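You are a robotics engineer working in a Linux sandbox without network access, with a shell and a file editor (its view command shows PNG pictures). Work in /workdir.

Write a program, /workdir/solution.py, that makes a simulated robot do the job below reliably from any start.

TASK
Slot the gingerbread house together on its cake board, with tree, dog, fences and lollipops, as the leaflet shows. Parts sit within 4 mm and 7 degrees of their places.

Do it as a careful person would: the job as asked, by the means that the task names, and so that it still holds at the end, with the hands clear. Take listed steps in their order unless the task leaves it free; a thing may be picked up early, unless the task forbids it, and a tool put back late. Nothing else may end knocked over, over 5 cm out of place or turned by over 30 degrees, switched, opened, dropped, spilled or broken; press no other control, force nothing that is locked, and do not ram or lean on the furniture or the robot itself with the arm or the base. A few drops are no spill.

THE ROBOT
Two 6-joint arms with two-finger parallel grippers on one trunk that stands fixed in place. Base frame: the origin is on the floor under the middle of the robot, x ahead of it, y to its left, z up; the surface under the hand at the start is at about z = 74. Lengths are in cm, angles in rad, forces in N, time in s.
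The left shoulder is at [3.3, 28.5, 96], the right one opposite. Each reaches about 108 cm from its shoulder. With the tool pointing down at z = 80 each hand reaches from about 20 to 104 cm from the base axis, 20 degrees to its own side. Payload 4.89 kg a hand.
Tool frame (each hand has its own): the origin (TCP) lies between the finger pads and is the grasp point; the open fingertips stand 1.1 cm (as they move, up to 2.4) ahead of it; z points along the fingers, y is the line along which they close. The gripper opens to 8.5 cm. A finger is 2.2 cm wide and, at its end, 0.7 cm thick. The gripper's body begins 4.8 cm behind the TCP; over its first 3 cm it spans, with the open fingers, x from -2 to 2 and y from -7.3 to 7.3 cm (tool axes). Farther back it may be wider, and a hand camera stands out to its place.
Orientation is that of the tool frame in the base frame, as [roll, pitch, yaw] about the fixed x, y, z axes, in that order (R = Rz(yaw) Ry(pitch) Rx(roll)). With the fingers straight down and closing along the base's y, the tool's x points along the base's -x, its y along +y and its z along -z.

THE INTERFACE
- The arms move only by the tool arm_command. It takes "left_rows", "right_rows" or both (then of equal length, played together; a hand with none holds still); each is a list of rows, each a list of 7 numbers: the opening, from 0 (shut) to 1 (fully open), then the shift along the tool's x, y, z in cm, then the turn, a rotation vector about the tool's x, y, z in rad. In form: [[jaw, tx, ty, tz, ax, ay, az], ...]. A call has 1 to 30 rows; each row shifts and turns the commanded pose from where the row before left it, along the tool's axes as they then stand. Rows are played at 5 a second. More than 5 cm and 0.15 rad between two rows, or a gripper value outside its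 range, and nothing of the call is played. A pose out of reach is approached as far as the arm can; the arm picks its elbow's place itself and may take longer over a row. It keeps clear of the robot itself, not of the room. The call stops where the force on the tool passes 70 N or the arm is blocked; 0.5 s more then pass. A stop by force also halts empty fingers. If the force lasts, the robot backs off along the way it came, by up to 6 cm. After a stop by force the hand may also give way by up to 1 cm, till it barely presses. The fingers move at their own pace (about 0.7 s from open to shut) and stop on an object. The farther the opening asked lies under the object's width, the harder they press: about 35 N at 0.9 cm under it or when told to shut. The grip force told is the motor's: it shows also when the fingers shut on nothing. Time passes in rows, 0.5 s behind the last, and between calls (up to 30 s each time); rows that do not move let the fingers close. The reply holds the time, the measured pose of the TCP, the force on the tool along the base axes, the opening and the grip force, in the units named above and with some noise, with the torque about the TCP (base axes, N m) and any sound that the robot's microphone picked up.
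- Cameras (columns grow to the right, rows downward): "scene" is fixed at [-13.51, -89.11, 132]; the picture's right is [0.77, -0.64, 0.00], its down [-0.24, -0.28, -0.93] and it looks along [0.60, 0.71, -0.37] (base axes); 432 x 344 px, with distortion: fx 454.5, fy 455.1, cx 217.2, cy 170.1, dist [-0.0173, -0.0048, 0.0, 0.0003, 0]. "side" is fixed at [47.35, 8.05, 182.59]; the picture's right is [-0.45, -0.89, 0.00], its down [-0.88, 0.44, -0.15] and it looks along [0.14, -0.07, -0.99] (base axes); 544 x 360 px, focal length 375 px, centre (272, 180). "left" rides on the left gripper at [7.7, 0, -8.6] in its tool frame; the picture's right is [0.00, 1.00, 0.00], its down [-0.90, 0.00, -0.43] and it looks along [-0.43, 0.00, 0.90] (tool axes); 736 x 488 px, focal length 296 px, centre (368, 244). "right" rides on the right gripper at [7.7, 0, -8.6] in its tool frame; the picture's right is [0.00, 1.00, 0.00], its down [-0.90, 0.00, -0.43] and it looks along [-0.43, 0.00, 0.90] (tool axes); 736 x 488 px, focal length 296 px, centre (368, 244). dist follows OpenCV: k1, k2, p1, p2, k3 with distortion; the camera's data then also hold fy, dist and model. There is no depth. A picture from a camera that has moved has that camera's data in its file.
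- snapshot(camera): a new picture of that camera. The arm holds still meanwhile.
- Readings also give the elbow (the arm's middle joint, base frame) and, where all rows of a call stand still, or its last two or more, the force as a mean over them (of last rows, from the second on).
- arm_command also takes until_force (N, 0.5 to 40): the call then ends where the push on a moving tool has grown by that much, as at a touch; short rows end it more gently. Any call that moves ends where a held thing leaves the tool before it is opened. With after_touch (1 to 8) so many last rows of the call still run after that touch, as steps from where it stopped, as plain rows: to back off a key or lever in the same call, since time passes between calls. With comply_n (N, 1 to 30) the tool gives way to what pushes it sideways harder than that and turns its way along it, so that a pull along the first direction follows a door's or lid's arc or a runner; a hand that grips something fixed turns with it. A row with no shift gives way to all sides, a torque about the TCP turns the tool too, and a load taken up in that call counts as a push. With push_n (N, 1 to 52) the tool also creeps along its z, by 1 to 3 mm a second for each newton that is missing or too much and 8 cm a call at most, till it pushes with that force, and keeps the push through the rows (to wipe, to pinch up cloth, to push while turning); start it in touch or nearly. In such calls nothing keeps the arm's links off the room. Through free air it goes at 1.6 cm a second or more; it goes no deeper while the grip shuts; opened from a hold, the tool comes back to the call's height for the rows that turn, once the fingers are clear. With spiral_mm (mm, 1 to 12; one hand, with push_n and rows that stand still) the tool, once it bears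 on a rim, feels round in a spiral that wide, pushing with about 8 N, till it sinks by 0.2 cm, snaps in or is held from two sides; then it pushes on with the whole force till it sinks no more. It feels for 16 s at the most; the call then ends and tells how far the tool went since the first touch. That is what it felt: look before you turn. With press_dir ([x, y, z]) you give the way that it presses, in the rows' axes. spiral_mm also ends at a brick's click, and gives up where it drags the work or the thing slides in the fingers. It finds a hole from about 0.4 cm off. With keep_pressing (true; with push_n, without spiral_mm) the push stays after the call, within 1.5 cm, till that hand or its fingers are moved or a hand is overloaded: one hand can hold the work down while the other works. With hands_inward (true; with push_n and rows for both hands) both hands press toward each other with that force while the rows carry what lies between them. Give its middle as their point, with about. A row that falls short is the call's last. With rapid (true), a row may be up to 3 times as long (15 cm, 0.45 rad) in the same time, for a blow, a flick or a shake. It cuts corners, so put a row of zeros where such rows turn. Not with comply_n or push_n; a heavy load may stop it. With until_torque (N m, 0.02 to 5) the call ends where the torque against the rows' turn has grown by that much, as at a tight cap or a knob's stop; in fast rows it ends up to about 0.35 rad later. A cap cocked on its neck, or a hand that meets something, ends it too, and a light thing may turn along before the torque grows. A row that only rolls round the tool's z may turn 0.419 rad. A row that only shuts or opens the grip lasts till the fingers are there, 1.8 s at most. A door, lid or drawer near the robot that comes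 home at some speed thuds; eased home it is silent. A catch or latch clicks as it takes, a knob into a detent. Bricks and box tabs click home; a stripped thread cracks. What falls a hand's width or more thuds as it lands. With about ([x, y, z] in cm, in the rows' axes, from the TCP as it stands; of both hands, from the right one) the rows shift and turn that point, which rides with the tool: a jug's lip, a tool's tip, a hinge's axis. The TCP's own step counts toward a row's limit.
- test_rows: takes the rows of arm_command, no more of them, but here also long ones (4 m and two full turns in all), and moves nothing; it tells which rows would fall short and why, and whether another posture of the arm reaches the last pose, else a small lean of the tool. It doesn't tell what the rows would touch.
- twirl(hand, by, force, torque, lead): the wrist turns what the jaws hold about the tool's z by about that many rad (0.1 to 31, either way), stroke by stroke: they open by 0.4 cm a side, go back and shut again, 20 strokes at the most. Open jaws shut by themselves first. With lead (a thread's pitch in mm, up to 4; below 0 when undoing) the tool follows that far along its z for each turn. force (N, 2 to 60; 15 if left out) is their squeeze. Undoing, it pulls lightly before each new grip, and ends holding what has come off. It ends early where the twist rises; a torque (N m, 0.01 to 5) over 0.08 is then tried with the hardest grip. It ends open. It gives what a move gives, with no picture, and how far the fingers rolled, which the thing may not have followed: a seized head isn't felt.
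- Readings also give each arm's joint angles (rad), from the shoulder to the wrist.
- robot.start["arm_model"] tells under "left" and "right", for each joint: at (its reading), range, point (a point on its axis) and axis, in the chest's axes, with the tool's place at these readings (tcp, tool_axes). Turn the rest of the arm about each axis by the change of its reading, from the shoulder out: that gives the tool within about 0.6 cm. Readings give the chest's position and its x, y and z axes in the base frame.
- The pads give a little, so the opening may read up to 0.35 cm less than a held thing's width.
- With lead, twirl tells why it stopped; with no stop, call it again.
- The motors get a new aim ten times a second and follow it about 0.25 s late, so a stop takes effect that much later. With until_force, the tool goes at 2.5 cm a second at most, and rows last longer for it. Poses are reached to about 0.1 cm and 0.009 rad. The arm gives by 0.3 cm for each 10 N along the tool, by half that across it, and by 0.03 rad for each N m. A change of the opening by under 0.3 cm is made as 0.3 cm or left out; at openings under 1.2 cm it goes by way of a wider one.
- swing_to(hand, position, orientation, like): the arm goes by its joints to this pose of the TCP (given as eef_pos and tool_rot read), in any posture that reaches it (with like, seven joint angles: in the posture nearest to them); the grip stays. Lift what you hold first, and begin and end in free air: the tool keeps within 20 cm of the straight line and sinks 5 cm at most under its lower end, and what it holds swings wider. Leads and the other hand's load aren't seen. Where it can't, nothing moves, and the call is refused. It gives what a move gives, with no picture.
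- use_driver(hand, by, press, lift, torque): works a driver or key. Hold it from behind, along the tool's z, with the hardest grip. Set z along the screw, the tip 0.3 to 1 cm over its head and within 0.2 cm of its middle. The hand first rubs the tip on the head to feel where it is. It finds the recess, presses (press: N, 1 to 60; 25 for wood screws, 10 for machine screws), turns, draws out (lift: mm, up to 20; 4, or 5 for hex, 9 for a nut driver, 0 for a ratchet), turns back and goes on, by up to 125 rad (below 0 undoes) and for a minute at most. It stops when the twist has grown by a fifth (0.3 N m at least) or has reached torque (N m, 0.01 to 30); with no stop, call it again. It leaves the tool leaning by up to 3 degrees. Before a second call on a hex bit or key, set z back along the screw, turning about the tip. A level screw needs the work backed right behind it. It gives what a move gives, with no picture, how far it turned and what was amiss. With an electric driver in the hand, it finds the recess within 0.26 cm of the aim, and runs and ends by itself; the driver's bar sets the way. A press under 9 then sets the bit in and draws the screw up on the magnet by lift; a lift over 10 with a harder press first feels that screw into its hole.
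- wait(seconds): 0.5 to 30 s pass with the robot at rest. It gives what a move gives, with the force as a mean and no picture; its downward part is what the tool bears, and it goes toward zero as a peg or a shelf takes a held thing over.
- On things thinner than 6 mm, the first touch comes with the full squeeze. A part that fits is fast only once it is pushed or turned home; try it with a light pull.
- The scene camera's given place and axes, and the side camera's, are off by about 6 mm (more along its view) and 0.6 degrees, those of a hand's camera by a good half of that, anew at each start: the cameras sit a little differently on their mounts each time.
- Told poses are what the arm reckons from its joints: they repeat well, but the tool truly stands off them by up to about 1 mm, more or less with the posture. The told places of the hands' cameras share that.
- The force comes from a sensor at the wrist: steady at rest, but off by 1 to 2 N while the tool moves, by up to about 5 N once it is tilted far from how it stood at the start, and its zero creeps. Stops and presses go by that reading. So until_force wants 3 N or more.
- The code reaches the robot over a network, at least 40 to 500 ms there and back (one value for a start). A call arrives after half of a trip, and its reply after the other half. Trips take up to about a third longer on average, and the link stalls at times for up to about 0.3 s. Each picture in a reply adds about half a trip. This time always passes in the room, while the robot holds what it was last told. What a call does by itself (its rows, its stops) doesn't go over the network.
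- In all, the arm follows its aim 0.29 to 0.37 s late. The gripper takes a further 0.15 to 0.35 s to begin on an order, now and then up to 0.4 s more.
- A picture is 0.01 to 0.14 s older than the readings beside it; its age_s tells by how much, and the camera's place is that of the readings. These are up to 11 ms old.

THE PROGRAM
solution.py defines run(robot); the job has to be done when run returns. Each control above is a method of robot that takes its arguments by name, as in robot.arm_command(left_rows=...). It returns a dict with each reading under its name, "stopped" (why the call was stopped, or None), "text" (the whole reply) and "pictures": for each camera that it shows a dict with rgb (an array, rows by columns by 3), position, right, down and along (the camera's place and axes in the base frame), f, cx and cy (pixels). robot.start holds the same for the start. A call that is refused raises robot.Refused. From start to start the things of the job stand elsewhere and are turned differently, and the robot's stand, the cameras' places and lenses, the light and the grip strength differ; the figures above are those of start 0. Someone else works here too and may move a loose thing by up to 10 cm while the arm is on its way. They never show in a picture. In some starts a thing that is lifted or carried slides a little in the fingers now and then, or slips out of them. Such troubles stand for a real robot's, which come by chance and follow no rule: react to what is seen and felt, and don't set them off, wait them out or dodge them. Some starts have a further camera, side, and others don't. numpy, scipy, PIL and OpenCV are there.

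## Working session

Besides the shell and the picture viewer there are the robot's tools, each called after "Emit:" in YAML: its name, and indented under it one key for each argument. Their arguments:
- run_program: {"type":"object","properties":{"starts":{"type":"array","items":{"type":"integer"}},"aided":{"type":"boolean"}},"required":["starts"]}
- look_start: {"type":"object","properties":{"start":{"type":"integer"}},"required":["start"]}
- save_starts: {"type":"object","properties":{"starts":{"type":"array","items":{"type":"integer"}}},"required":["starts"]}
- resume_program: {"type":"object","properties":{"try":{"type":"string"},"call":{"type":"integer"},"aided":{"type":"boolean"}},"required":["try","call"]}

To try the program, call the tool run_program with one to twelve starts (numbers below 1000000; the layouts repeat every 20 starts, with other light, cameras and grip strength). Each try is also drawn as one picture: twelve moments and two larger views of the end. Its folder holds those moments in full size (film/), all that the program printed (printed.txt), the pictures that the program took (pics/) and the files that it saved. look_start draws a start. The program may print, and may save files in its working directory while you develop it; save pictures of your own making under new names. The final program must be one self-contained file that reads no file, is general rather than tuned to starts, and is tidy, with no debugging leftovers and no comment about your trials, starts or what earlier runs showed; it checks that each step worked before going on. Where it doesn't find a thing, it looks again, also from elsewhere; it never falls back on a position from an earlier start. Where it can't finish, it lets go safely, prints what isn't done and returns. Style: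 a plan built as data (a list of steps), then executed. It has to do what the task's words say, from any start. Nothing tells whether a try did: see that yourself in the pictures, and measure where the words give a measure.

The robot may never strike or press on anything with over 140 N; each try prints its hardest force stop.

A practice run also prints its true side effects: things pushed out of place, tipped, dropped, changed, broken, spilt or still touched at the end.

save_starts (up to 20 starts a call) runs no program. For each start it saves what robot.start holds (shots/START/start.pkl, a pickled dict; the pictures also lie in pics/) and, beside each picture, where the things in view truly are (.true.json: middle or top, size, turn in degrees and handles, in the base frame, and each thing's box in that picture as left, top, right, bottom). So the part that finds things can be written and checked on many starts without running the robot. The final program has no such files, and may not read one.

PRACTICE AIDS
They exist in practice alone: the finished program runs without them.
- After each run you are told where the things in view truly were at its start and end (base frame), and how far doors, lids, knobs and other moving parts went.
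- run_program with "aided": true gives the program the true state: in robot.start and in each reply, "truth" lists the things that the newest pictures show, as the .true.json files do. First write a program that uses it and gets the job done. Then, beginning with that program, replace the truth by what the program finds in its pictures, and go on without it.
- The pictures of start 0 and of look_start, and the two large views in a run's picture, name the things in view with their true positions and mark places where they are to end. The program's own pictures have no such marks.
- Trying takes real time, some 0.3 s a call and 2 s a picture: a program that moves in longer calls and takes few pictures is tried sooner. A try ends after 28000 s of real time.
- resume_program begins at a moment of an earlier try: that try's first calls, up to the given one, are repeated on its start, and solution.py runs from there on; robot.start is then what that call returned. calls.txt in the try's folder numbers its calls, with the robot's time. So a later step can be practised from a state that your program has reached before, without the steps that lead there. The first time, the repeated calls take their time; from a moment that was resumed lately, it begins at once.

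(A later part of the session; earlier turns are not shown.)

```bash
cd /workdir && cat src/h_builder.py src/i_plan.py
```

```text
# --------------------------------------------------------------- building

ATTEMPTS = 8
TOUCH = 1.6
STRIDE = 0.3
TOLERANCE = (0.3, 5.5 * DEG)
ACROSS = [(0, y) for y in (0, 0.05, -0.05, 0.1, -0.1, 0.025, -0.025, 0.15, -0.15, 0.075, -0.075)]
AROUND = [(0, 0)] + [(r * np.cos(a), r * np.sin(a)) for r in (0.12, 0.25) for a in np.arange(5) * 0.8 * np.pi + 5 * r]


class Builder:
    """Carries out the steps of a plan and checks each."""

    def __init__(self, robot, plan):
        self.plan = plan
        self.rig = Rig(robot)
        self.scene = Scene(self.rig)
        self.planner = Planner(self.scene)

    def undone(self):
        return [step for step in self.plan if not any(part.step is step for part in self.scene.parts)]

    def build(self):
        self.scene.survey()
        for _ in range(3):
            for step in self.undone():
                self.carry_out(step)
            self.inspect()
            if not self.undone():
                break

    def carry_out(self, step):
        for _ in range(ATTEMPTS):
            try:
                part = self.part_for(step)
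                if part.hand is None:
                    self.pick_up(part, step)
                self.deliver(part, step)
                if part.step:
                    return self.check(part)
            except Trouble as trouble:
                print(f"{step.part}: {trouble}")
                self.recover(trouble)
        raise Trouble(f"the {step.part} can't be set in")

    def part_for(self, step):
        """Of two parts that are alike, the one that leaves the easier work in all."""
        free = [part for part in self.scene.parts if part.name == step.part and part.step is None]
        steps = [step] + [later for later in self.undone() if later.part == step.part and later is not step]

        def cost(parts):
            return sum(min(self.planner.chain(*pair)[0], 50) if self.scene.knows(pair[0]) else 50
                       for pair in zip(parts, steps))

        free = [part for part in free if part.hand] or free
        return free[0] if len(free) == 1 else min(itertools.permutations(free), key=cost)[0]

    def stances(self, part, step):
        _, chain = self.planner.chain(part, step)
        if chain is None:
            raise Trouble(f"no grip takes the {part.name} to its seat")
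        return chain

    @contextlib.contextmanager
    def trying(self, stance):
        """If what is done at a stance fails, others are preferred from then on."""
        try:
            yield
        except Trouble:
            self.planner.failures.append(stance)
            raise

    # gripping

    def holds(self, part):
        """Whether a part is in the fingers: by their force or, where that is too small to tell, by sight."""
        rig = self.rig
        return rig.grip_force(part.hand) > 1.5 or self.scene.shows(rig.view(part.hand), part)

    def pinch(self, hand, pinch, opening):
        """Closes the fingers lightly.  They don't stop at just the same width each time, so a slack grip is made anew."""
        rig = self.rig
        idle = min(rig.grip_force(hand), 0.6)
        for attempt in range(8):
            rig.set_opening(hand, pinch.width - pinch.under)
            if rig.grip_force(hand) - idle > pinch.force * (1 - 0.06 * attempt):
                return True
            rig.set_opening(hand, opening)
        return False

    def grasp(self, hand, part, grip, goal, opening):
        """Feels its way to a grip from just behind it and closes the fingers; backs off again if that goes wrong."""
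        rig, start = self.rig, self.rig.aim[hand]
        if not rig.line(hand, goal, 0.5, rest=2, until_force=4):
            short = gap(rig.tool(hand), goal)[0]
            rig.line(hand, start if short > 0.35 else rig.tool(hand) @ shift(0, 0, -0.15), 1.0)
            if short > 0.35:
                raise Trouble(f"the {hand} hand met something on its way to the {part.name}")
        if not self.pinch(hand, grip.pinch, opening):
            self.let_go(hand, opening)
            raise Trouble(f"the {hand} hand didn't get hold of the {part.name}")

    def let_go(self, hand, opening):
        rig = self.rig
        rig.set_opening(hand, opening)
        rig.line(hand, rig.aim[hand] @ BACK, 0.8)

    def pick_up(self, part, step):
        rig, scene = self.rig, self.scene
        scene.locate(part)
        stance = self.stances(part, step)[0]
        hand, grip = stance.hand, stance.grip
        with self.trying(stance):
            rig.make_way(hand, [stance.tool, shift(stance.lift) @ stance.tool], stance.opening)
            rig.travel(hand, stance.tool @ BACK, stance.opening)
            if scene.has_moved([rig.view(hand)], part):
                raise Trouble(f"the {part.name} isn't where it was")
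            self.grasp(hand, part, grip, stance.tool, stance.opening)
            part.hand, part.grip, part.pose, part.rack = hand, grip, inverse(grip.tool), None
            if not rig.line(hand, shift(stance.lift) @ rig.aim[hand], 0.6, rest=2) or not self.holds(part):
                raise Trouble(f"the {part.name} didn't come up")

    def hand_over(self, part, giver, taker):
        rig, scene = self.rig, self.scene
        rig.travel(giver.hand, self.planner.meeting(part, giver, taker) @ giver.grip.tool)
        scene.gauge([rig.view(giver.hand)] + scene.looks_at(part, 2), part)
        if grips_clash(part.grip, taker.grip) == np.inf:
            raise Trouble(f"the {part.name} has slid in the fingers")
        rig.travel(taker.hand, rig.where(part) @ taker.grip.tool @ BACK, taker.grip.opening)
        self.grasp(taker.hand, part, taker.grip, rig.where(part) @ taker.grip.tool, taker.grip.opening)
        given = part.grip
        part.hand, part.grip, part.pose = taker.hand, taker.grip, inverse(taker.grip.tool)
        self.let_go(giver.hand, given.opening)
        rig.park(giver.hand)
        if not self.holds(part):
            raise Trouble(f"the {part.name} was lost between the hands")

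    # setting down and setting in

    def deliver(self, part, step):
        """Takes a held part to its seat, by way of the other hand if need be, or lays it down for another grip."""
        for _ in range(6):
            chain = self.stances(part, step)
            if chain[0].hand != chain[1].hand:
                self.hand_over(part, *chain[:2])
                continue
            with self.trying(chain[1]):
                if self.lay_down(part, chain[1]) if len(chain) == 4 else self.set_in(part, step, chain[1]):
                    return
        raise Trouble(f"the {part.name} doesn't stay still in the fingers")

    def lay_down(self, part, stance):
        """Lays a held part on the table.  Returns False if it sits otherwise in the fingers than was thought."""
        rig, hand = self.rig, part.hand
        rig.travel(hand, shift(stance.lift) @ stance.tool)
        self.scene.gauge(self.scene.looks_at(part, 2) + [rig.view(hand)], part)
        if max(np.divide(gap(part.grip.tool, stance.grip.tool), (1, 10 * DEG))) > 1:
            return False
        rig.make_way(hand, [stance.tool, stance.tool @ BACK], stance.opening)
        rig.line(hand, shift(0.08 * Z) @ stance.place @ part.grip.tool, 0.4, rest=2, until_force=3)
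        part.pose, part.hand, part.grip = stance.place, None, None
        self.let_go(hand, stance.opening)
        return True

    def set_in(self, part, step, stance):
        """Sets a held part in its seat.  Returns False if it sits otherwise in the fingers than was thought."""
        rig, scene, hand = self.rig, self.scene, part.hand
        seat, way = inverse(scene.board.pose) @ stance.place, self.planner.way_in(step)
        below = carry(stance.place, part.solid.middle * (1, 1, 0))
        rig.travel(hand, shift(stance.lift) @ stance.tool, ways=[way])
        scene.gauge(scene.looks_at(part, 2, also=below) + [rig.view(hand)], part, board=True)
        goal = scene.board.pose @ seat @ part.grip.tool
        if max(np.divide(gap(goal, stance.tool), (0.5, 4 * DEG))) > 1:
            return False
        rig.make_way(hand, [goal, goal @ BACK], stance.opening)
        try:
            self.lower(part, step, goal)
            scene.gauge(scene.looks_at(part, 1) + [rig.view(hand)], part)
            miss = rig.where(part)[:3, 3] - (scene.board.pose @ seat)[:3, 3]
            if miss @ way > 0.5 * min(step.entry, 1.4) or np.linalg.norm(np.cross(miss, way)) > 0.4:
                raise Trouble(f"the {part.name} hasn't gone home")
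        except Trouble:
            rise = step.entry + 1 - (rig.aim[hand] - goal)[:3, 3] @ way
            rig.make_way(hand, [shift(rise * way) @ rig.aim[hand]], stance.opening)
            rig.line(hand, shift(rise * way) @ rig.aim[hand], 0.5, rest=2)
            raise
        rig.make_way(hand, [goal @ BACK], stance.opening)
        part.hand, part.grip, part.pose, part.step = None, None, scene.board.pose @ seat, step
        self.let_go(hand, stance.opening)
        return True

    def lower(self, part, step, goal):
        """Lowers a part into its seat in short strides, and where it meets something tries a little to the side.

        The grip is so light that a part would slide in it before a moving hand felt the push; so the hand feels at rest.
        """
        rig, hand, way = self.rig, part.hand, self.planner.way_in(step)
        foot = carry(part.pose, part.solid.skin[part.solid.skin[:, 2] < 1])
        sideways = (goal @ part.pose)[:3, :2]
        level, zero = step.entry + 0.15, None
        for offset in ACROSS if step.entry == SLOT_DEPTH and not part.kind.loose else AROUND:
            order = rig.home_in(hand, shift(level * way + sideways @ offset) @ goal, way, foot)
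            zero, top = rig.force(hand) if zero is None else zero, level
            while level > -0.2:
                rig.line(hand, shift((level - STRIDE - top) * way) @ order, 0.2, rest=4)
                if (rig.force(hand) - zero) @ way > TOUCH:
                    break
                level -= STRIDE
            if level < STRIDE + 0.05:
                return
            level += 0.1 * (level < step.entry)
        raise Trouble(f"the {part.name} doesn't go in")

    # checking

    def is_seated(self, views, part):
        """Whether the views show a part in its seat; None if they show too little of it."""
        seat = part.pose
        match = self.scene.adjust(views, part, 0.3)
        distance, angle = gap(part.pose, seat)
        part.pose = seat
        if match.expected < 25:
            return None
        return match.share > 0.45 and distance < TOLERANCE[0] and angle < TOLERANCE[1]

    def check(self, part, views=()):
        """Looks at a part that should be in its seat, from up to four sides; if it isn't, its step counts as undone."""
        views = list(views)
        for count in (2, 3, 4):
            while len(views) < count and (view := self.scene.look_at(part, earlier=views)):
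                views.append(view)
            self.scene.adjust(views, self.scene.board, 0.2)
            if self.is_seated(views, part):
                return
        part.step = None
        raise Trouble(f"the {part.name} isn't in its seat")

    def inspect(self):
        """Checks the finished work once more."""
        views = self.scene.looks_at(self.scene.board, 4)
        self.scene.adjust(views, self.scene.board, 0.2)
        for part in self.scene.riders(self.scene.board):
            if not self.is_seated(views, part):
                try:
                    self.check(part)
                except Trouble as trouble:
                    print(trouble)

    # mishaps

    def recover(self, trouble):
        """Takes note of what has left the fingers or been moved."""
        rig = self.rig
        for part in self.scene.parts:
            if part.hand:
                rig.play(part.hand, [], rest=4)
                if not self.holds(part):
                    print(f"the {part.name} has left the fingers")
                    part.pose, part.hand, part.grip = rig.where(part), None, None
                    self.scene.forget(part)
        if isinstance(trouble, Moved):
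            with contextlib.suppress(Trouble):
                self.scene.hunt(trouble.body)

    def put_down(self, part):
        """Lowers a held part to a bare spot of the table and lets go of it there."""
        rig, hand = self.rig, part.hand
        for point, _ in self.planner.open_spots(part, 12):
            with contextlib.suppress(Trouble):
                rig.travel(hand, shift(point + 16 * Z) @ DOWN)
                break
        rig.line(hand, shift((TABLE - rig.tool(hand)[2, 3]) * Z) @ rig.aim[hand], 0.5, until_force=4)
        grip = part.grip
        part.pose, part.hand, part.grip = rig.where(part), None, None
        self.let_go(hand, grip.opening)

    def finish(self):
        """Lets go of anything still held and takes the hands clear."""
        for part in self.scene.parts:
            if part.hand:
                self.put_down(part)
        for hand in HANDS + HANDS[:1]:
            self.rig.park(hand)


# --------------------------------------------------------------- the plan

def standing(x, y, depth=SLOT_DEPTH, yaw=0):
    return shift(x, y, -depth) @ turn(yaw * DEG * Z)


def roof_step(side):
    seat = shift(HOUSE_X + side * 3.61, HOUSE_Y, 10.675 - SLOT_DEPTH) @ turn(side * PITCH * Y)
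    return Step("roof panel", seat, 1.3, tuple(seat[:3, 2]))


HOUSE_Y = (FRONT_Y + BACK_Y) / 2
PLAN = [
    Step("door gable", standing(HOUSE_X, FRONT_Y), SLOT_DEPTH),
    Step("window gable", standing(HOUSE_X, BACK_Y), SLOT_DEPTH),
    Step("wall", standing(HOUSE_X + 5.6, HOUSE_Y, 0, 90), 8.3),
    Step("wall", standing(HOUSE_X - 5.6, HOUSE_Y, 0, 90), 8.3),
    roof_step(1),
    roof_step(-1),
    Step("peppermint stick", shift(HOUSE_X, HOUSE_Y, 14.21 - SLOT_DEPTH), 0.8),
    Step("forked tree half", standing(-10.5, 5.2), SLOT_DEPTH),
    Step("pointed tree half", standing(-10.5, 5.2, 0, 90), 7.0),
    Step("dog", standing(-7.5, -2.2), SLOT_DEPTH),
    Step("fence", standing(-5.0, -8.2), SLOT_DEPTH),
    Step("fence", standing(-11.8, -8.2), SLOT_DEPTH),
    Step("red lollipop", standing(*BOARD_HOLES[0]), SLOT_DEPTH),
    Step("yellow lollipop", standing(*BOARD_HOLES[1]), SLOT_DEPTH),
]


def run(robot):
    builder = Builder(robot, PLAN)
    try:
        builder.build()
    except (Trouble, robot.Refused) as trouble:
        print(f"Stopping: {trouble}")
    builder.finish()
    undone = [step.part for step in builder.undone()]
    print("Not done: " + ", ".join(undone) if undone else "The gingerbread house is finished.")
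```

```bash
cd /workdir && cat src/e_kit.py src/f_scene.py
```

```text
# ---------------------------------------------------- the parts and grips

HALF_TURN = turn(np.pi * Z)
BACK = shift(0, 0, -4.5)


@dataclass
class Pinch:
    """A width between the pads, how far under it the fingers are ordered and the force that this should give.

    The parts are soft and keep a dent, so the fingers are never told to shut on them.
    """
    width: float
    under: float
    force: float


FACES, KNOB, ROD, RIM = Pinch(THICK, 0.08, 3.6), Pinch(2.0, 0.18, 3.4), Pinch(1.4, 0.18, 3.0), Pinch(3.0, 0.1, 1.2)


@dataclass(eq=False)
class Grip:
    """A way to hold a part: the tool's pose in the part's frame.  A firm grip will do to set the part in."""
    tool: np.ndarray
    pinch: Pinch
    cost: float
    flat: bool
    firm: bool

    @property
    def opening(self):
        return min(self.pinch.width + 1.2, FULL_OPENING)

    def play(self):
        """The doubt of the held part's pose: it can slide along the pads and turn between them."""
        rocking = 0.01 if self.flat else 0.1
        return doubt((0.4, 0.04, 0.4, rocking, 0.12, rocking), self.tool @ shift(0, 0, 1.3))


def leaning(tilts):
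    """Each tilt to either side, with the hand camera on either side."""
    return itertools.product(sorted({*tilts, *np.negative(tilts)}), (np.eye(4), HALF_TURN))


def pad_grips(centre, approach, cost, tilts=(0, 12, 25, 38), closing=Y, pinch=FACES):
    """Grips with the ends of the pads round this centre."""
    back = shift(0, 0, 1.05 - fingertip(pinch.width))
    return [Grip(axes(closing, approach, centre) @ turn(tilt * DEG * Y) @ back @ flip,
                 pinch, cost + (tilt / 30) ** 2, pinch is FACES, True) for tilt, flip in leaning(tilts)]


def tip_grips(deepest, approach, closing, pinch, cost, tilts=(0, 15, 30), firm=True, easy_tilt=25):
    """Grips with the fingertips on a low thing; however they lean, they go no deeper than this point."""
    grips = []
    for tilt, flip in leaning(tilts):
        inset = 0.5 - abs(tilt) / 200
        grips.append(Grip(axes(closing, approach, deepest) @ shift(0, 0, -inset * np.sin(abs(tilt) * DEG))
                          @ turn(tilt * DEG * Y) @ shift((1.1 - inset) * np.sign(tilt), 0, -fingertip(pinch.width))
                          @ flip, pinch, cost + (tilt / easy_tilt) ** 2, False, firm))
    return grips


def edge_grips(x, z, angle, width, cost=0.0):
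    """Grips across two edges of a plate that lies on either face."""
    closing, pinch = np.cos(angle * DEG) * X + np.sin(angle * DEG) * Z, Pinch(width, 0.15, 2.5)
    return [grip for side in (1, -1)
            for grip in tip_grips((x, side * 0.22, z), side * Y, closing, pinch, 1.5 + cost, (0, 15), False)]


def plate_grips(*spots):
    """Grips from the top at the first spot (x, z), and at a cost at the others and their mirror images."""
    (x, z), *others = spots
    return pad_grips((x, 0, z), -Z, 0) + [grip for x, z in others for side in (1, -1)
                                           for grip in pad_grips((side * x, 0, z), -Z, 0.7)]


def side_grips(x, z):
    return [grip for side in (1, -1) for grip in pad_grips((side * x, 0, z), -side * X, 2.5, (0, 25))]


def heading(angle):
    return np.cos(angle * DEG) * X + np.sin(angle * DEG) * Y


@dataclass(eq=False)
class Kind:
    """A shape of part: its grips, the turns that leave it the same and the axes that may be up when it lies.

    A loose part comes lying on the table.  `twists` are turns of it that pictures hardly tell apart.
    """
    solid: Solid
    grips: list
    alike: tuple = (np.eye(4), HALF_TURN)
    lying: tuple = (Y, -Y)
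    twists: tuple = (np.eye(4),)
    loose: bool = False


GABLE_KIND = Kind(GABLE, plate_grips((0, 10.95), (2.0, 9.6)) + side_grips(5.6, 3.5)
                  + edge_grips(4.22, 11.55, -35, 1.2) + edge_grips(-4.22, 11.55, 35, 1.2))
WALL_KIND = Kind(WALL, plate_grips((0, 5.55), (1.8, 5.55), (3.8, 5.6)) + side_grips(4.4, 5.0)
                 + edge_grips(0, 3.5, 90, 7.0) + edge_grips(2.1, 3.5, 90, 7.0, 0.5) + edge_grips(-2.1, 3.5, 90, 7.0, 0.5))
FORKED_KIND = Kind(FORKED_HALF, plate_grips((0, 5.45), (1.2, 4.0)) + side_grips(1.7, 2.6) + edge_grips(0, 1.2, 0, 6.4))
POINTED_KIND = Kind(POINTED_HALF, plate_grips((0, 8.2), (1.8, 4.0)) + side_grips(1.9, 2.0) + edge_grips(0, 0.4, 0, 6.4))
DOG_KIND = Kind(DOG, plate_grips((-0.3, 3.5), (1.3, 3.6)) + side_grips(1.5, 3.4) + edge_grips(0, 0.9, 0, 5.6)
                + edge_grips(0.45, 2.2, 90, 4.4, 0.5), alike=(np.eye(4),))
FENCE_KIND = Kind(FENCE, plate_grips((0, 2.95), (1.6, 3.0)) + side_grips(1.7, 2.8) + edge_grips(0, 1.4, 0, 5.6)
                  + edge_grips(0, 2.25, 90, 4.5, 0.5))
ROOF_KIND = Kind(ROOF, [grip for angle in range(0, 180, 30) for grip in tip_grips(
    (0, 0, THICK + 0.2), -Z, heading(90 + angle), KNOB, 0.6 * np.sin(angle * DEG), (0, 15, 30, 45))]
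    + [grip for x, y in ((3.2, 0), (-3.2, 0), (0, 5.6), (0, -5.6))
       for grip in pad_grips((x, y, THICK / 2), -unit(np.array([x, y, 0])), 4.0, (0, 30), Z)],
    lying=(Z,), loose=True)
ROLLS = [turn(angle * DEG * Y) for angle in range(0, 360, 30)]
STICK_KIND = Kind(STICK, [grip for y in (0, 2, -2, 3.8, -3.8) for roll in ROLLS
                          for grip in tip_grips(y * Y + 0.42 * roll[:3, 2], roll[:3, 2], roll[:3, 0], ROD, abs(y) / 4)],
                  alike=tuple(flip @ roll for flip in (np.eye(4), HALF_TURN) for roll in ROLLS),
                  lying=tuple(roll[:3, 2] for roll in ROLLS), loose=True)


def lollipop_kind(tone):
    """A lollipop is held across its head, and the hand leans so that it can set upright what it took lying."""
    head, grips = LOLLIPOP_HEAD * Z, []
    for angle in (0, 20, -20, 40, -40):
        across, _, up = turn(angle * DEG * Y)[:3, :3].T
        grips += pad_grips(head + 0.2 * up, -up, abs(angle) / 40, (0, 20, 40), across, RIM)
        for side in (Y, -Y):
            grips += tip_grips(head + 0.37 * side, side, across, RIM, abs(angle) / 40, (0, 25, 36, 45, 54), True, 60)
    return Kind(lollipop(tone), grips, twists=tuple(turn(angle * DEG * Z) for angle in (0, 30, -30, 90)), loose=True)


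@dataclass(eq=False)
class Part(Body):
    """A part of the kit: packed in a rack or loose at first, then in a grip, at last in its seat on the board."""
    kind: Kind = None
    rack: Body = None
    slot: np.ndarray = None
    grip: Grip = None
    step: "Step" = None


def new_kit():
    """The two racks and all the parts, as the kit comes packed."""
    house, garden = Body(HOUSE_RACK, None, "house rack"), Body(GARDEN_RACK, None, "garden rack")
    contents = [("door gable", GABLE_KIND, house, 0, 2.5), ("window gable", GABLE_KIND, house, 0, 7.5),
                ("wall", WALL_KIND, house, 0, -2.5), ("wall", WALL_KIND, house, 0, -7.5),
                ("forked tree half", FORKED_KIND, garden, -3.9, 4), ("pointed tree half", POINTED_KIND, garden, 3.9, 4),
                ("dog", DOG_KIND, garden, 0, 0), ("fence", FENCE_KIND, garden, -3.9, -4),
                ("fence", FENCE_KIND, garden, 3.9, -4)]
    loose = [("roof panel", ROOF_KIND), ("roof panel", ROOF_KIND), ("red lollipop", lollipop_kind("red")),
             ("yellow lollipop", lollipop_kind("yellow")), ("peppermint stick", STICK_KIND)]
    return [garden, house], (
        [Part(kind.solid, None, name, None, kind, rack, shift(x, y, -RACK_DEPTH)) for name, kind, rack, x, y in contents]
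        + [Part(kind.solid, None, name, None, kind) for name, kind in loose])


# --------------------------------------------------------- finding things

OVERVIEWS = [((98, 16), 56, 48), ((88, 26), 44, 70), ((68, 24), 44, 82), ((52, 26), 42, 88)]
SECOND_OVERVIEWS = [((92, 38), 48, 58), ((80, 4), 46, 62), ((66, 42), 40, 75), ((56, 8), 40, 80)]
SURROUNDINGS = Solid([Prism([circle(0, 0, 12)], 0, 0.1, "table"), Prism([circle(0, 0, 22, 4)], 0, 0.1)], 4)
ARM_PLAY = doubt((0.07, 0.07, 0.07, 0.001, 0.001, 0.001))
GOOD_SHARE = 0.55


class Scene:
    """Finds the things on the table and keeps their poses up to date."""

    def __init__(self, rig):
        self.rig = rig
        self.board, self.leaflet = Body(BOARD, None, "cake board"), Body(LEAFLET, None, "leaflet")
        self.racks, self.parts = new_kit()
        self.table = None

    def knows(self, body):
        return body in self.rig.bodies

    def note(self, body):
        self.rig.bodies += [] if self.knows(body) else [body]

    def forget(self, body):
        self.rig.bodies = [known for known in self.rig.bodies if known is not body]

    def inland(self, point):
        """How far a point is from the table's edge, seen from above."""
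        return cv2.pointPolygonTest(self.table, (float(point[0]), float(point[1])), True)

    def riders(self, body):
        """The parts that stand in a rack or on the board."""
        return [part for part in self.parts if part.rack is body or (body is self.board and part.step)]

    def put(self, body, place, before=None):
        """Gives a body a new pose; its riders go along."""
        before = body.pose if before is None else before
        for part in self.riders(body):
            part.pose = place @ (part.slot if part.pose is None else inverse(before) @ part.pose)
        body.pose = place

    # taking pictures

    def overview(self, stations):
        """Pictures of the whole table from high up, the hands mirroring each other."""
        rig, views = self.rig, []
        for ((x, y), distance, dip), (hand, side) in itertools.product(stations, zip(HANDS, (1, -1))):
            with contextlib.suppress(Trouble):
                if not rig.held(hand):
                    target = np.array([x, side * y, TABLE])
                    rig.travel(hand, rig.viewpoint(hand, target, distance, 0, dip * DEG), FULL_OPENING)
                    views.append(rig.view(hand))
        return views

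    def look_at(self, body, hands=HANDS, earlier=(), also=None):
        """A picture of a body from where much of it shows and the earlier ones weren't taken; None if there is none."""
        rig, place = self.rig, self.rig.where(body)
        prism = body.solid.shown[0]
        middle = carry(place, body.solid.middle)
        target = middle if also is None else (middle + also) / 2
        options = []
        for hand, farther, angle, dip, roll in itertools.product([hand for hand in hands if not rig.held(hand)],
                                                                 (0, 6, 14), range(0, 360, 24), (30, 50, 70), (0, np.pi)):
            distance = 17 + 0.45 * body.solid.radius + farther
            tool = rig.viewpoint(hand, target, distance, angle * DEG, dip * DEG, roll)
            along = unit(target - carry(tool, rig.nominal[hand][:3, 3]))
            novelty = np.prod([min(1, 0.05 + np.linalg.norm(unit(target - view.camera[:3, 3]) - along)) for view in earlier])
            worth = novelty * np.sqrt(prism.seen_area(along @ place[:3, :3])) / distance / (1 + rig.arms[hand].strain(tool))
            if worth > 0 and tool[2, 3] > rig.floor + 3:
                options.append((worth, hand, tool))
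        points, ranked = carry(place, body.solid.skin[::len(body.solid.skin) // 40 + 1]), []
        for worth, hand, tool in sorted(options, key=lambda option: -option[0]):
            if len(ranked) >= 5 and worth < sorted(option[0] for option in ranked)[-2]:
                break
            if rig.is_clear(hand, rig.arms[hand].posture(tool), gripper(FULL_OPENING, filled=True)):
                view = rig.view_from(hand, tool, FULL_OPENING)
                run, _ = view.cast(points - view.camera[:3, 3], [b for b in rig.bodies if b is not body] + view.grippers())
                ranked.append((worth * np.mean((run > 0.97) & view.framed(view.project(points))) ** 2, hand, tool))
        for _, hand, tool in sorted(ranked, key=lambda option: -option[0])[:5]:
            path = rig.route(hand, tool, FULL_OPENING)
            if path and rig.follow(hand, path, tool, FULL_OPENING):
                return rig.view(hand)
        return None

    def looks_at(self, body, count, hands=HANDS, also=None):
        views = []
        for _ in range(count):
            views += filter(None, [self.look_at(body, hands, views, also)])
        return views

    # fitting

    def adjust(self, views, body, size, reaches=(6, 3, 2)):
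        """Fits a body at rest that may be off by about this many cm, and returns the match."""
        before, angle = body.pose, min(size / body.solid.radius * 1.5, 0.3)
        sizes = (size, size, size, angle, angle, angle) if isinstance(body, Part) else (size, size, 0.05, 0.002, 0.002, angle)
        match = fit(views, {body: body.level_doubt(*sizes)}, self.rig.bodies, reaches, {view: ARM_PLAY for view in views})
        self.put(body, body.pose, before)
        return match[body]

    def lay_flat(self, views, part, match):
        """Takes a part to lie flat on what is under it if the views bear that out as well as its fitted pose."""
        fitted = part.pose
        ups = [up for up in part.kind.lying if up @ fitted[2, :3] > 0.75]
        if part.kind is STICK_KIND:
            ups = [unit(fitted[2, :3] * (1, 0, 1))] if abs(fitted[2, 1]) < 0.15 else []
        for up, floor in itertools.product(ups, TABLE + np.array([0, RACK_TOP, BOARD_TOP])):
            tipped = fitted[:3, :3] @ up
            flat = about(part.middle, unit(np.cross(tipped, Z)) * np.arccos(min(tipped[2], 1))) @ fitted
            drop = floor - carry(flat, part.solid.outline)[:, 2].min()
            if abs(drop) < 0.5:
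                part.pose = shift(drop * Z) @ flat
                weights = {part: part.level_doubt(0.3, 0.3, 0.02, 0.002, 0.002, 0.1)}
                found = fit(views, weights, self.rig.bodies, (4, 2), {view: ARM_PLAY for view in views})[part]
                if found.share > match.share - 0.07:
                    return found
                part.pose = fitted
        return match

    def choose(self, views, body, guesses, size):
        """Fits the body from each guess and keeps the best; tells whether that is good enough."""
        results, before = [], body.pose
        for guess in guesses:
            self.put(body, guess)
            for view in views:
                view.error = np.eye(4)
            match = self.adjust(views, body, size, (10, 6, 3, 2) if size > 0.5 else (6, 3, 2))
            if isinstance(body, Part):
                match = self.lay_flat(views, body, match)
            results.append((match.found * match.share * (match.share > GOOD_SHARE), body.pose))
        worth, best = max(results, key=lambda result: result[0], default=(0, None))
        if worth > 12:
            self.put(body, best)
            self.note(body)
        elif before is not None:
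            self.put(body, before)
        elif isinstance(body, Part):
            body.pose = None
        return worth > 12

    def candidates(self, views, solid, level):
        clues = [Clues(view, self.rig.bodies, {prism.tone for prism in solid.shown}) for view in views]
        return search(clues, solid, self.table, level) if views else []

    def find_part(self, views, part):
        """Looks for a part in its slot of the rack, then anywhere."""
        self.forget(part)
        if self.knows(part.rack):
            slots = [part.rack.pose @ part.slot @ flip for flip in (np.eye(4), HALF_TURN)[:3 - len(part.kind.alike)]]
            if self.choose(views, part, slots, 0.4):
                return True
        found = self.choose(views, part, self.candidates(views, part.solid, False), 0.6)
        part.rack = None if found else part.rack
        return found

    def find_holder(self, views, body):
        """Searches the views for a rack or the board, with what stands in it."""
        riders = self.riders(body)
        for thing in [body] + riders:
            self.forget(thing)
        places = [part.slot if body is not self.board else part.step.seat for part in riders]
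        loads = [prism.moved(place[:3, 3]) for part, place in zip(riders, places) if place[0, 0] > 0.99
                 for prism in part.solid.shown]
        guesses = self.candidates(views, Solid(body.solid.prisms + loads, 2), True)[:3]
        if body is self.board:
            guesses = [guess @ flip for guess in guesses[:2] for flip in (np.eye(4), HALF_TURN)]
        self.rig.bodies += riders
        if guesses and (body is not self.board and self.choose(views, body, guesses[:1], 1.0)
                        or self.choose(views, body, guesses, 1.0)):
            return True
        for part in riders:
            self.forget(part)
        return False

    def tell_gables_apart(self, views):
        """The door gable has a red sweet under its peak where the window gable has none."""
        def redness(gable):
            spots = np.array([(x, side * THICK / 2, 9.6 + z) for side in (1, -1) for x in (-0.2, 0.2) for z in (-0.2, 0.2)])
            seen = []
            for view in views:
                points = carry(gable.pose, spots)
                run, _ = view.cast(points - view.camera[:3, 3], self.rig.bodies + view.grippers())
                pixels = view.project(points)
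                seen += list(likeness(sample(view.shade, pixels[None]), "red")[0, (run > 0.99) & view.framed(pixels)])
            return np.mean(seen) if seen else np.nan

        door, window = ([part for part in self.parts if part.name == name][0] for name in ("door gable", "window gable"))
        if self.knows(door) and self.knows(window) and redness(window) > redness(door) + 0.2:
            door.name, window.name = window.name, door.name

    # the first survey

    def survey(self):
        """Finds the table, the board and the leaflet, measures how the cameras sit, then finds the rest."""
        rig = self.rig
        views = [rig.view(hand, rig.robot.start["pictures"][hand]) for hand in HANDS]
        for hand in HANDS:
            rig.line(hand, shift(max(106 - rig.aim[hand][2, 3], 0) * Z) @ rig.aim[hand])
        with rig.keeping_high():
            for stations in (OVERVIEWS, SECOND_OVERVIEWS):
                views += self.overview(stations)
                if self.find_board(views):
                    break
            else:
                raise Trouble("the cake board wasn't found")
            for place in self.candidates(views, SHEET, True)[:1]:
                self.leaflet.pose = place
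                self.note(self.leaflet)
            self.calibrate(views)
        for rack in self.racks:
            self.find_holder(views, rack)
        for part in self.parts:
            self.find_part(views, part)
        self.tell_gables_apart(views)

    def find_board(self, views):
        """Fits the board together with the cameras' places, which are only roughly known so far."""
        mounts, results = self.rig.mounts, []
        for hand in HANDS:
            mounts[hand].balance([view.rgb for view in views if view.hand == hand])
        self.table = table_outline(views)
        for guess in self.candidates(views, BOARD, True)[:2] if self.table is not None else ():
            for flip in (np.eye(4), HALF_TURN):
                self.board.pose = guess @ flip
                match = self.fit_cameras(views, (16, 12, 8, 4, 2))
                results.append((match.share, self.board.pose, [mounts[hand].pose for hand in HANDS]))
                for hand in HANDS:
                    mounts[hand].pose = self.rig.nominal[hand]
        best = max(results, key=lambda result: result[0], default=[0])
        if best[0] > GOOD_SHARE:
            _, self.board.pose, (mounts["left"].pose, mounts["right"].pose) = best
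            self.note(self.board)
        return self.knows(self.board)

    def fit_cameras(self, views, reaches, loose_views=None):
        mounts = {mount: doubt((0.4, 0.4, 0.4, 0.008, 0.008, 0.008)) for mount in self.rig.mounts.values()}
        weights = {self.board: doubt((1, 1, 0.03, 0.001, 0.001, 0.05))}
        return fit(views, weights, [], reaches, loose_views, mounts)[self.board]

    def calibrate(self, views):
        """Adds views of the board from all round and fits the cameras' places to them."""
        for hand in HANDS:
            self.rig.park(other(hand))
            views += self.looks_at(self.board, 5, [hand])
        self.fit_cameras(views, (8, 4, 2))
        for mount in self.rig.mounts.values():
            mount.margin = 0.15
        self.fit_cameras(views, (3, 2), {view: doubt((0.04, 0.04, 0.04, 0.0005, 0.0005, 0.0005)) for view in views})

    # keeping track

    def hunt(self, body):
        """Searches for a thing that isn't where it was: round that place first, then over the whole table."""
        rig, views = self.rig, []
        near = None if body.pose is None else Body(SURROUNDINGS, shift(*body.middle[:2], TABLE + 3))
        with rig.keeping_high():
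            for stations in (None, OVERVIEWS, SECOND_OVERVIEWS)[near is None:]:
                views += self.overview(stations) if stations else self.looks_at(near, 4)
                for holder in [self.board] + self.racks:
                    if holder is body or not self.knows(holder) or self.has_moved(views, holder):
                        self.find_holder(views, holder)
                if self.find_part(views, body) if isinstance(body, Part) else self.knows(body):
                    return
        raise Trouble(f"the {body.name} wasn't found")

    def has_moved(self, views, body, by=0.4):
        """Whether the views show that a body at rest isn't where it was; its noted pose stays."""
        before = body.pose
        match = self.adjust(views, body, 0.3)
        moved = np.linalg.norm(carry(before, body.solid.middle) - body.middle) > by
        self.put(body, before)
        return match.expected >= 20 and (moved or match.share < 0.4)

    def locate(self, part):
        """Measures the pose of a part at rest from close by."""
        for _ in range(3):
            if self.knows(part):
                views = self.looks_at(part, 2)
                if self.knows(part.rack) and not self.has_moved(views, part.rack):
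                    self.adjust(views, part.rack, 0.2)
                guesses = [part.pose @ twist for twist in part.kind.twists]
                if self.choose(views, part, guesses, 0.5):
                    return
            self.hunt(part)
        raise Trouble(f"the {part.name} can't be made out")

    def shows(self, view, part):
        """Whether the part's colour shows in the view where the part is taken to be."""
        prism = part.solid.shown[0]
        points = carry(view.where(part), prism.filling)
        pixels = view.project(points)
        run, _ = view.cast(points - view.camera[:3, 3], view.grippers())
        seen = likeness(sample(view.shade, pixels[None]), prism.tone)[0, (run > 0.97) & view.framed(pixels)]
        return len(seen) == 0 or seen.mean() > 0.2

    def gauge(self, views, part, board=False):
        """Measures how a part sits in the fingers and, if asked, where the board is from that hand."""
        loose = {view: ARM_PLAY / 4 for view in views if view.hand != part.hand}
        if board and self.has_moved(views, self.board, 0.8):
            raise Moved(self.board)
        before, results = part.pose, []
        for slip in SLIPS:
            part.pose = slip @ before
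            match = fit(views, {part: part.grip.play()}, self.rig.bodies, (12, 8, 4, 2))[part]
            results.append((match.found * match.share * (0.85 if results else 1), match.share, part.pose))
            if results[0][1] > 0.6:
                break
        _, share, part.pose = max(results, key=lambda result: result[0])
        if share < 0.4:
            part.pose = before
            raise Trouble(f"the {part.name} can't be made out in the fingers")
        if board:
            before = self.board.pose
            free = {part: part.grip.play(), self.board: doubt((0.2, 0.2, 0.1, 0.001, 0.001, 0.02))}
            fit(views, free, self.rig.bodies, (6, 3, 2), loose)
            self.put(self.board, self.board.pose, before)
        part.grip = replace(part.grip, tool=inverse(part.pose))


SLIPS = [shift(x, 0, z) @ about(1.3 * Z, angle * DEG * Y) for angle in (0, 12, -12, 26, -26)
         for x, z in ((0, 0), (0, 0.9), (0, -0.9), (0.9, 0), (-0.9, 0))]


class Moved(Trouble):
    """A thing isn't where it was."""

    def __init__(self, body):
        super().__init__(f"the {body.name} isn't where it was")
        self.body = body
```

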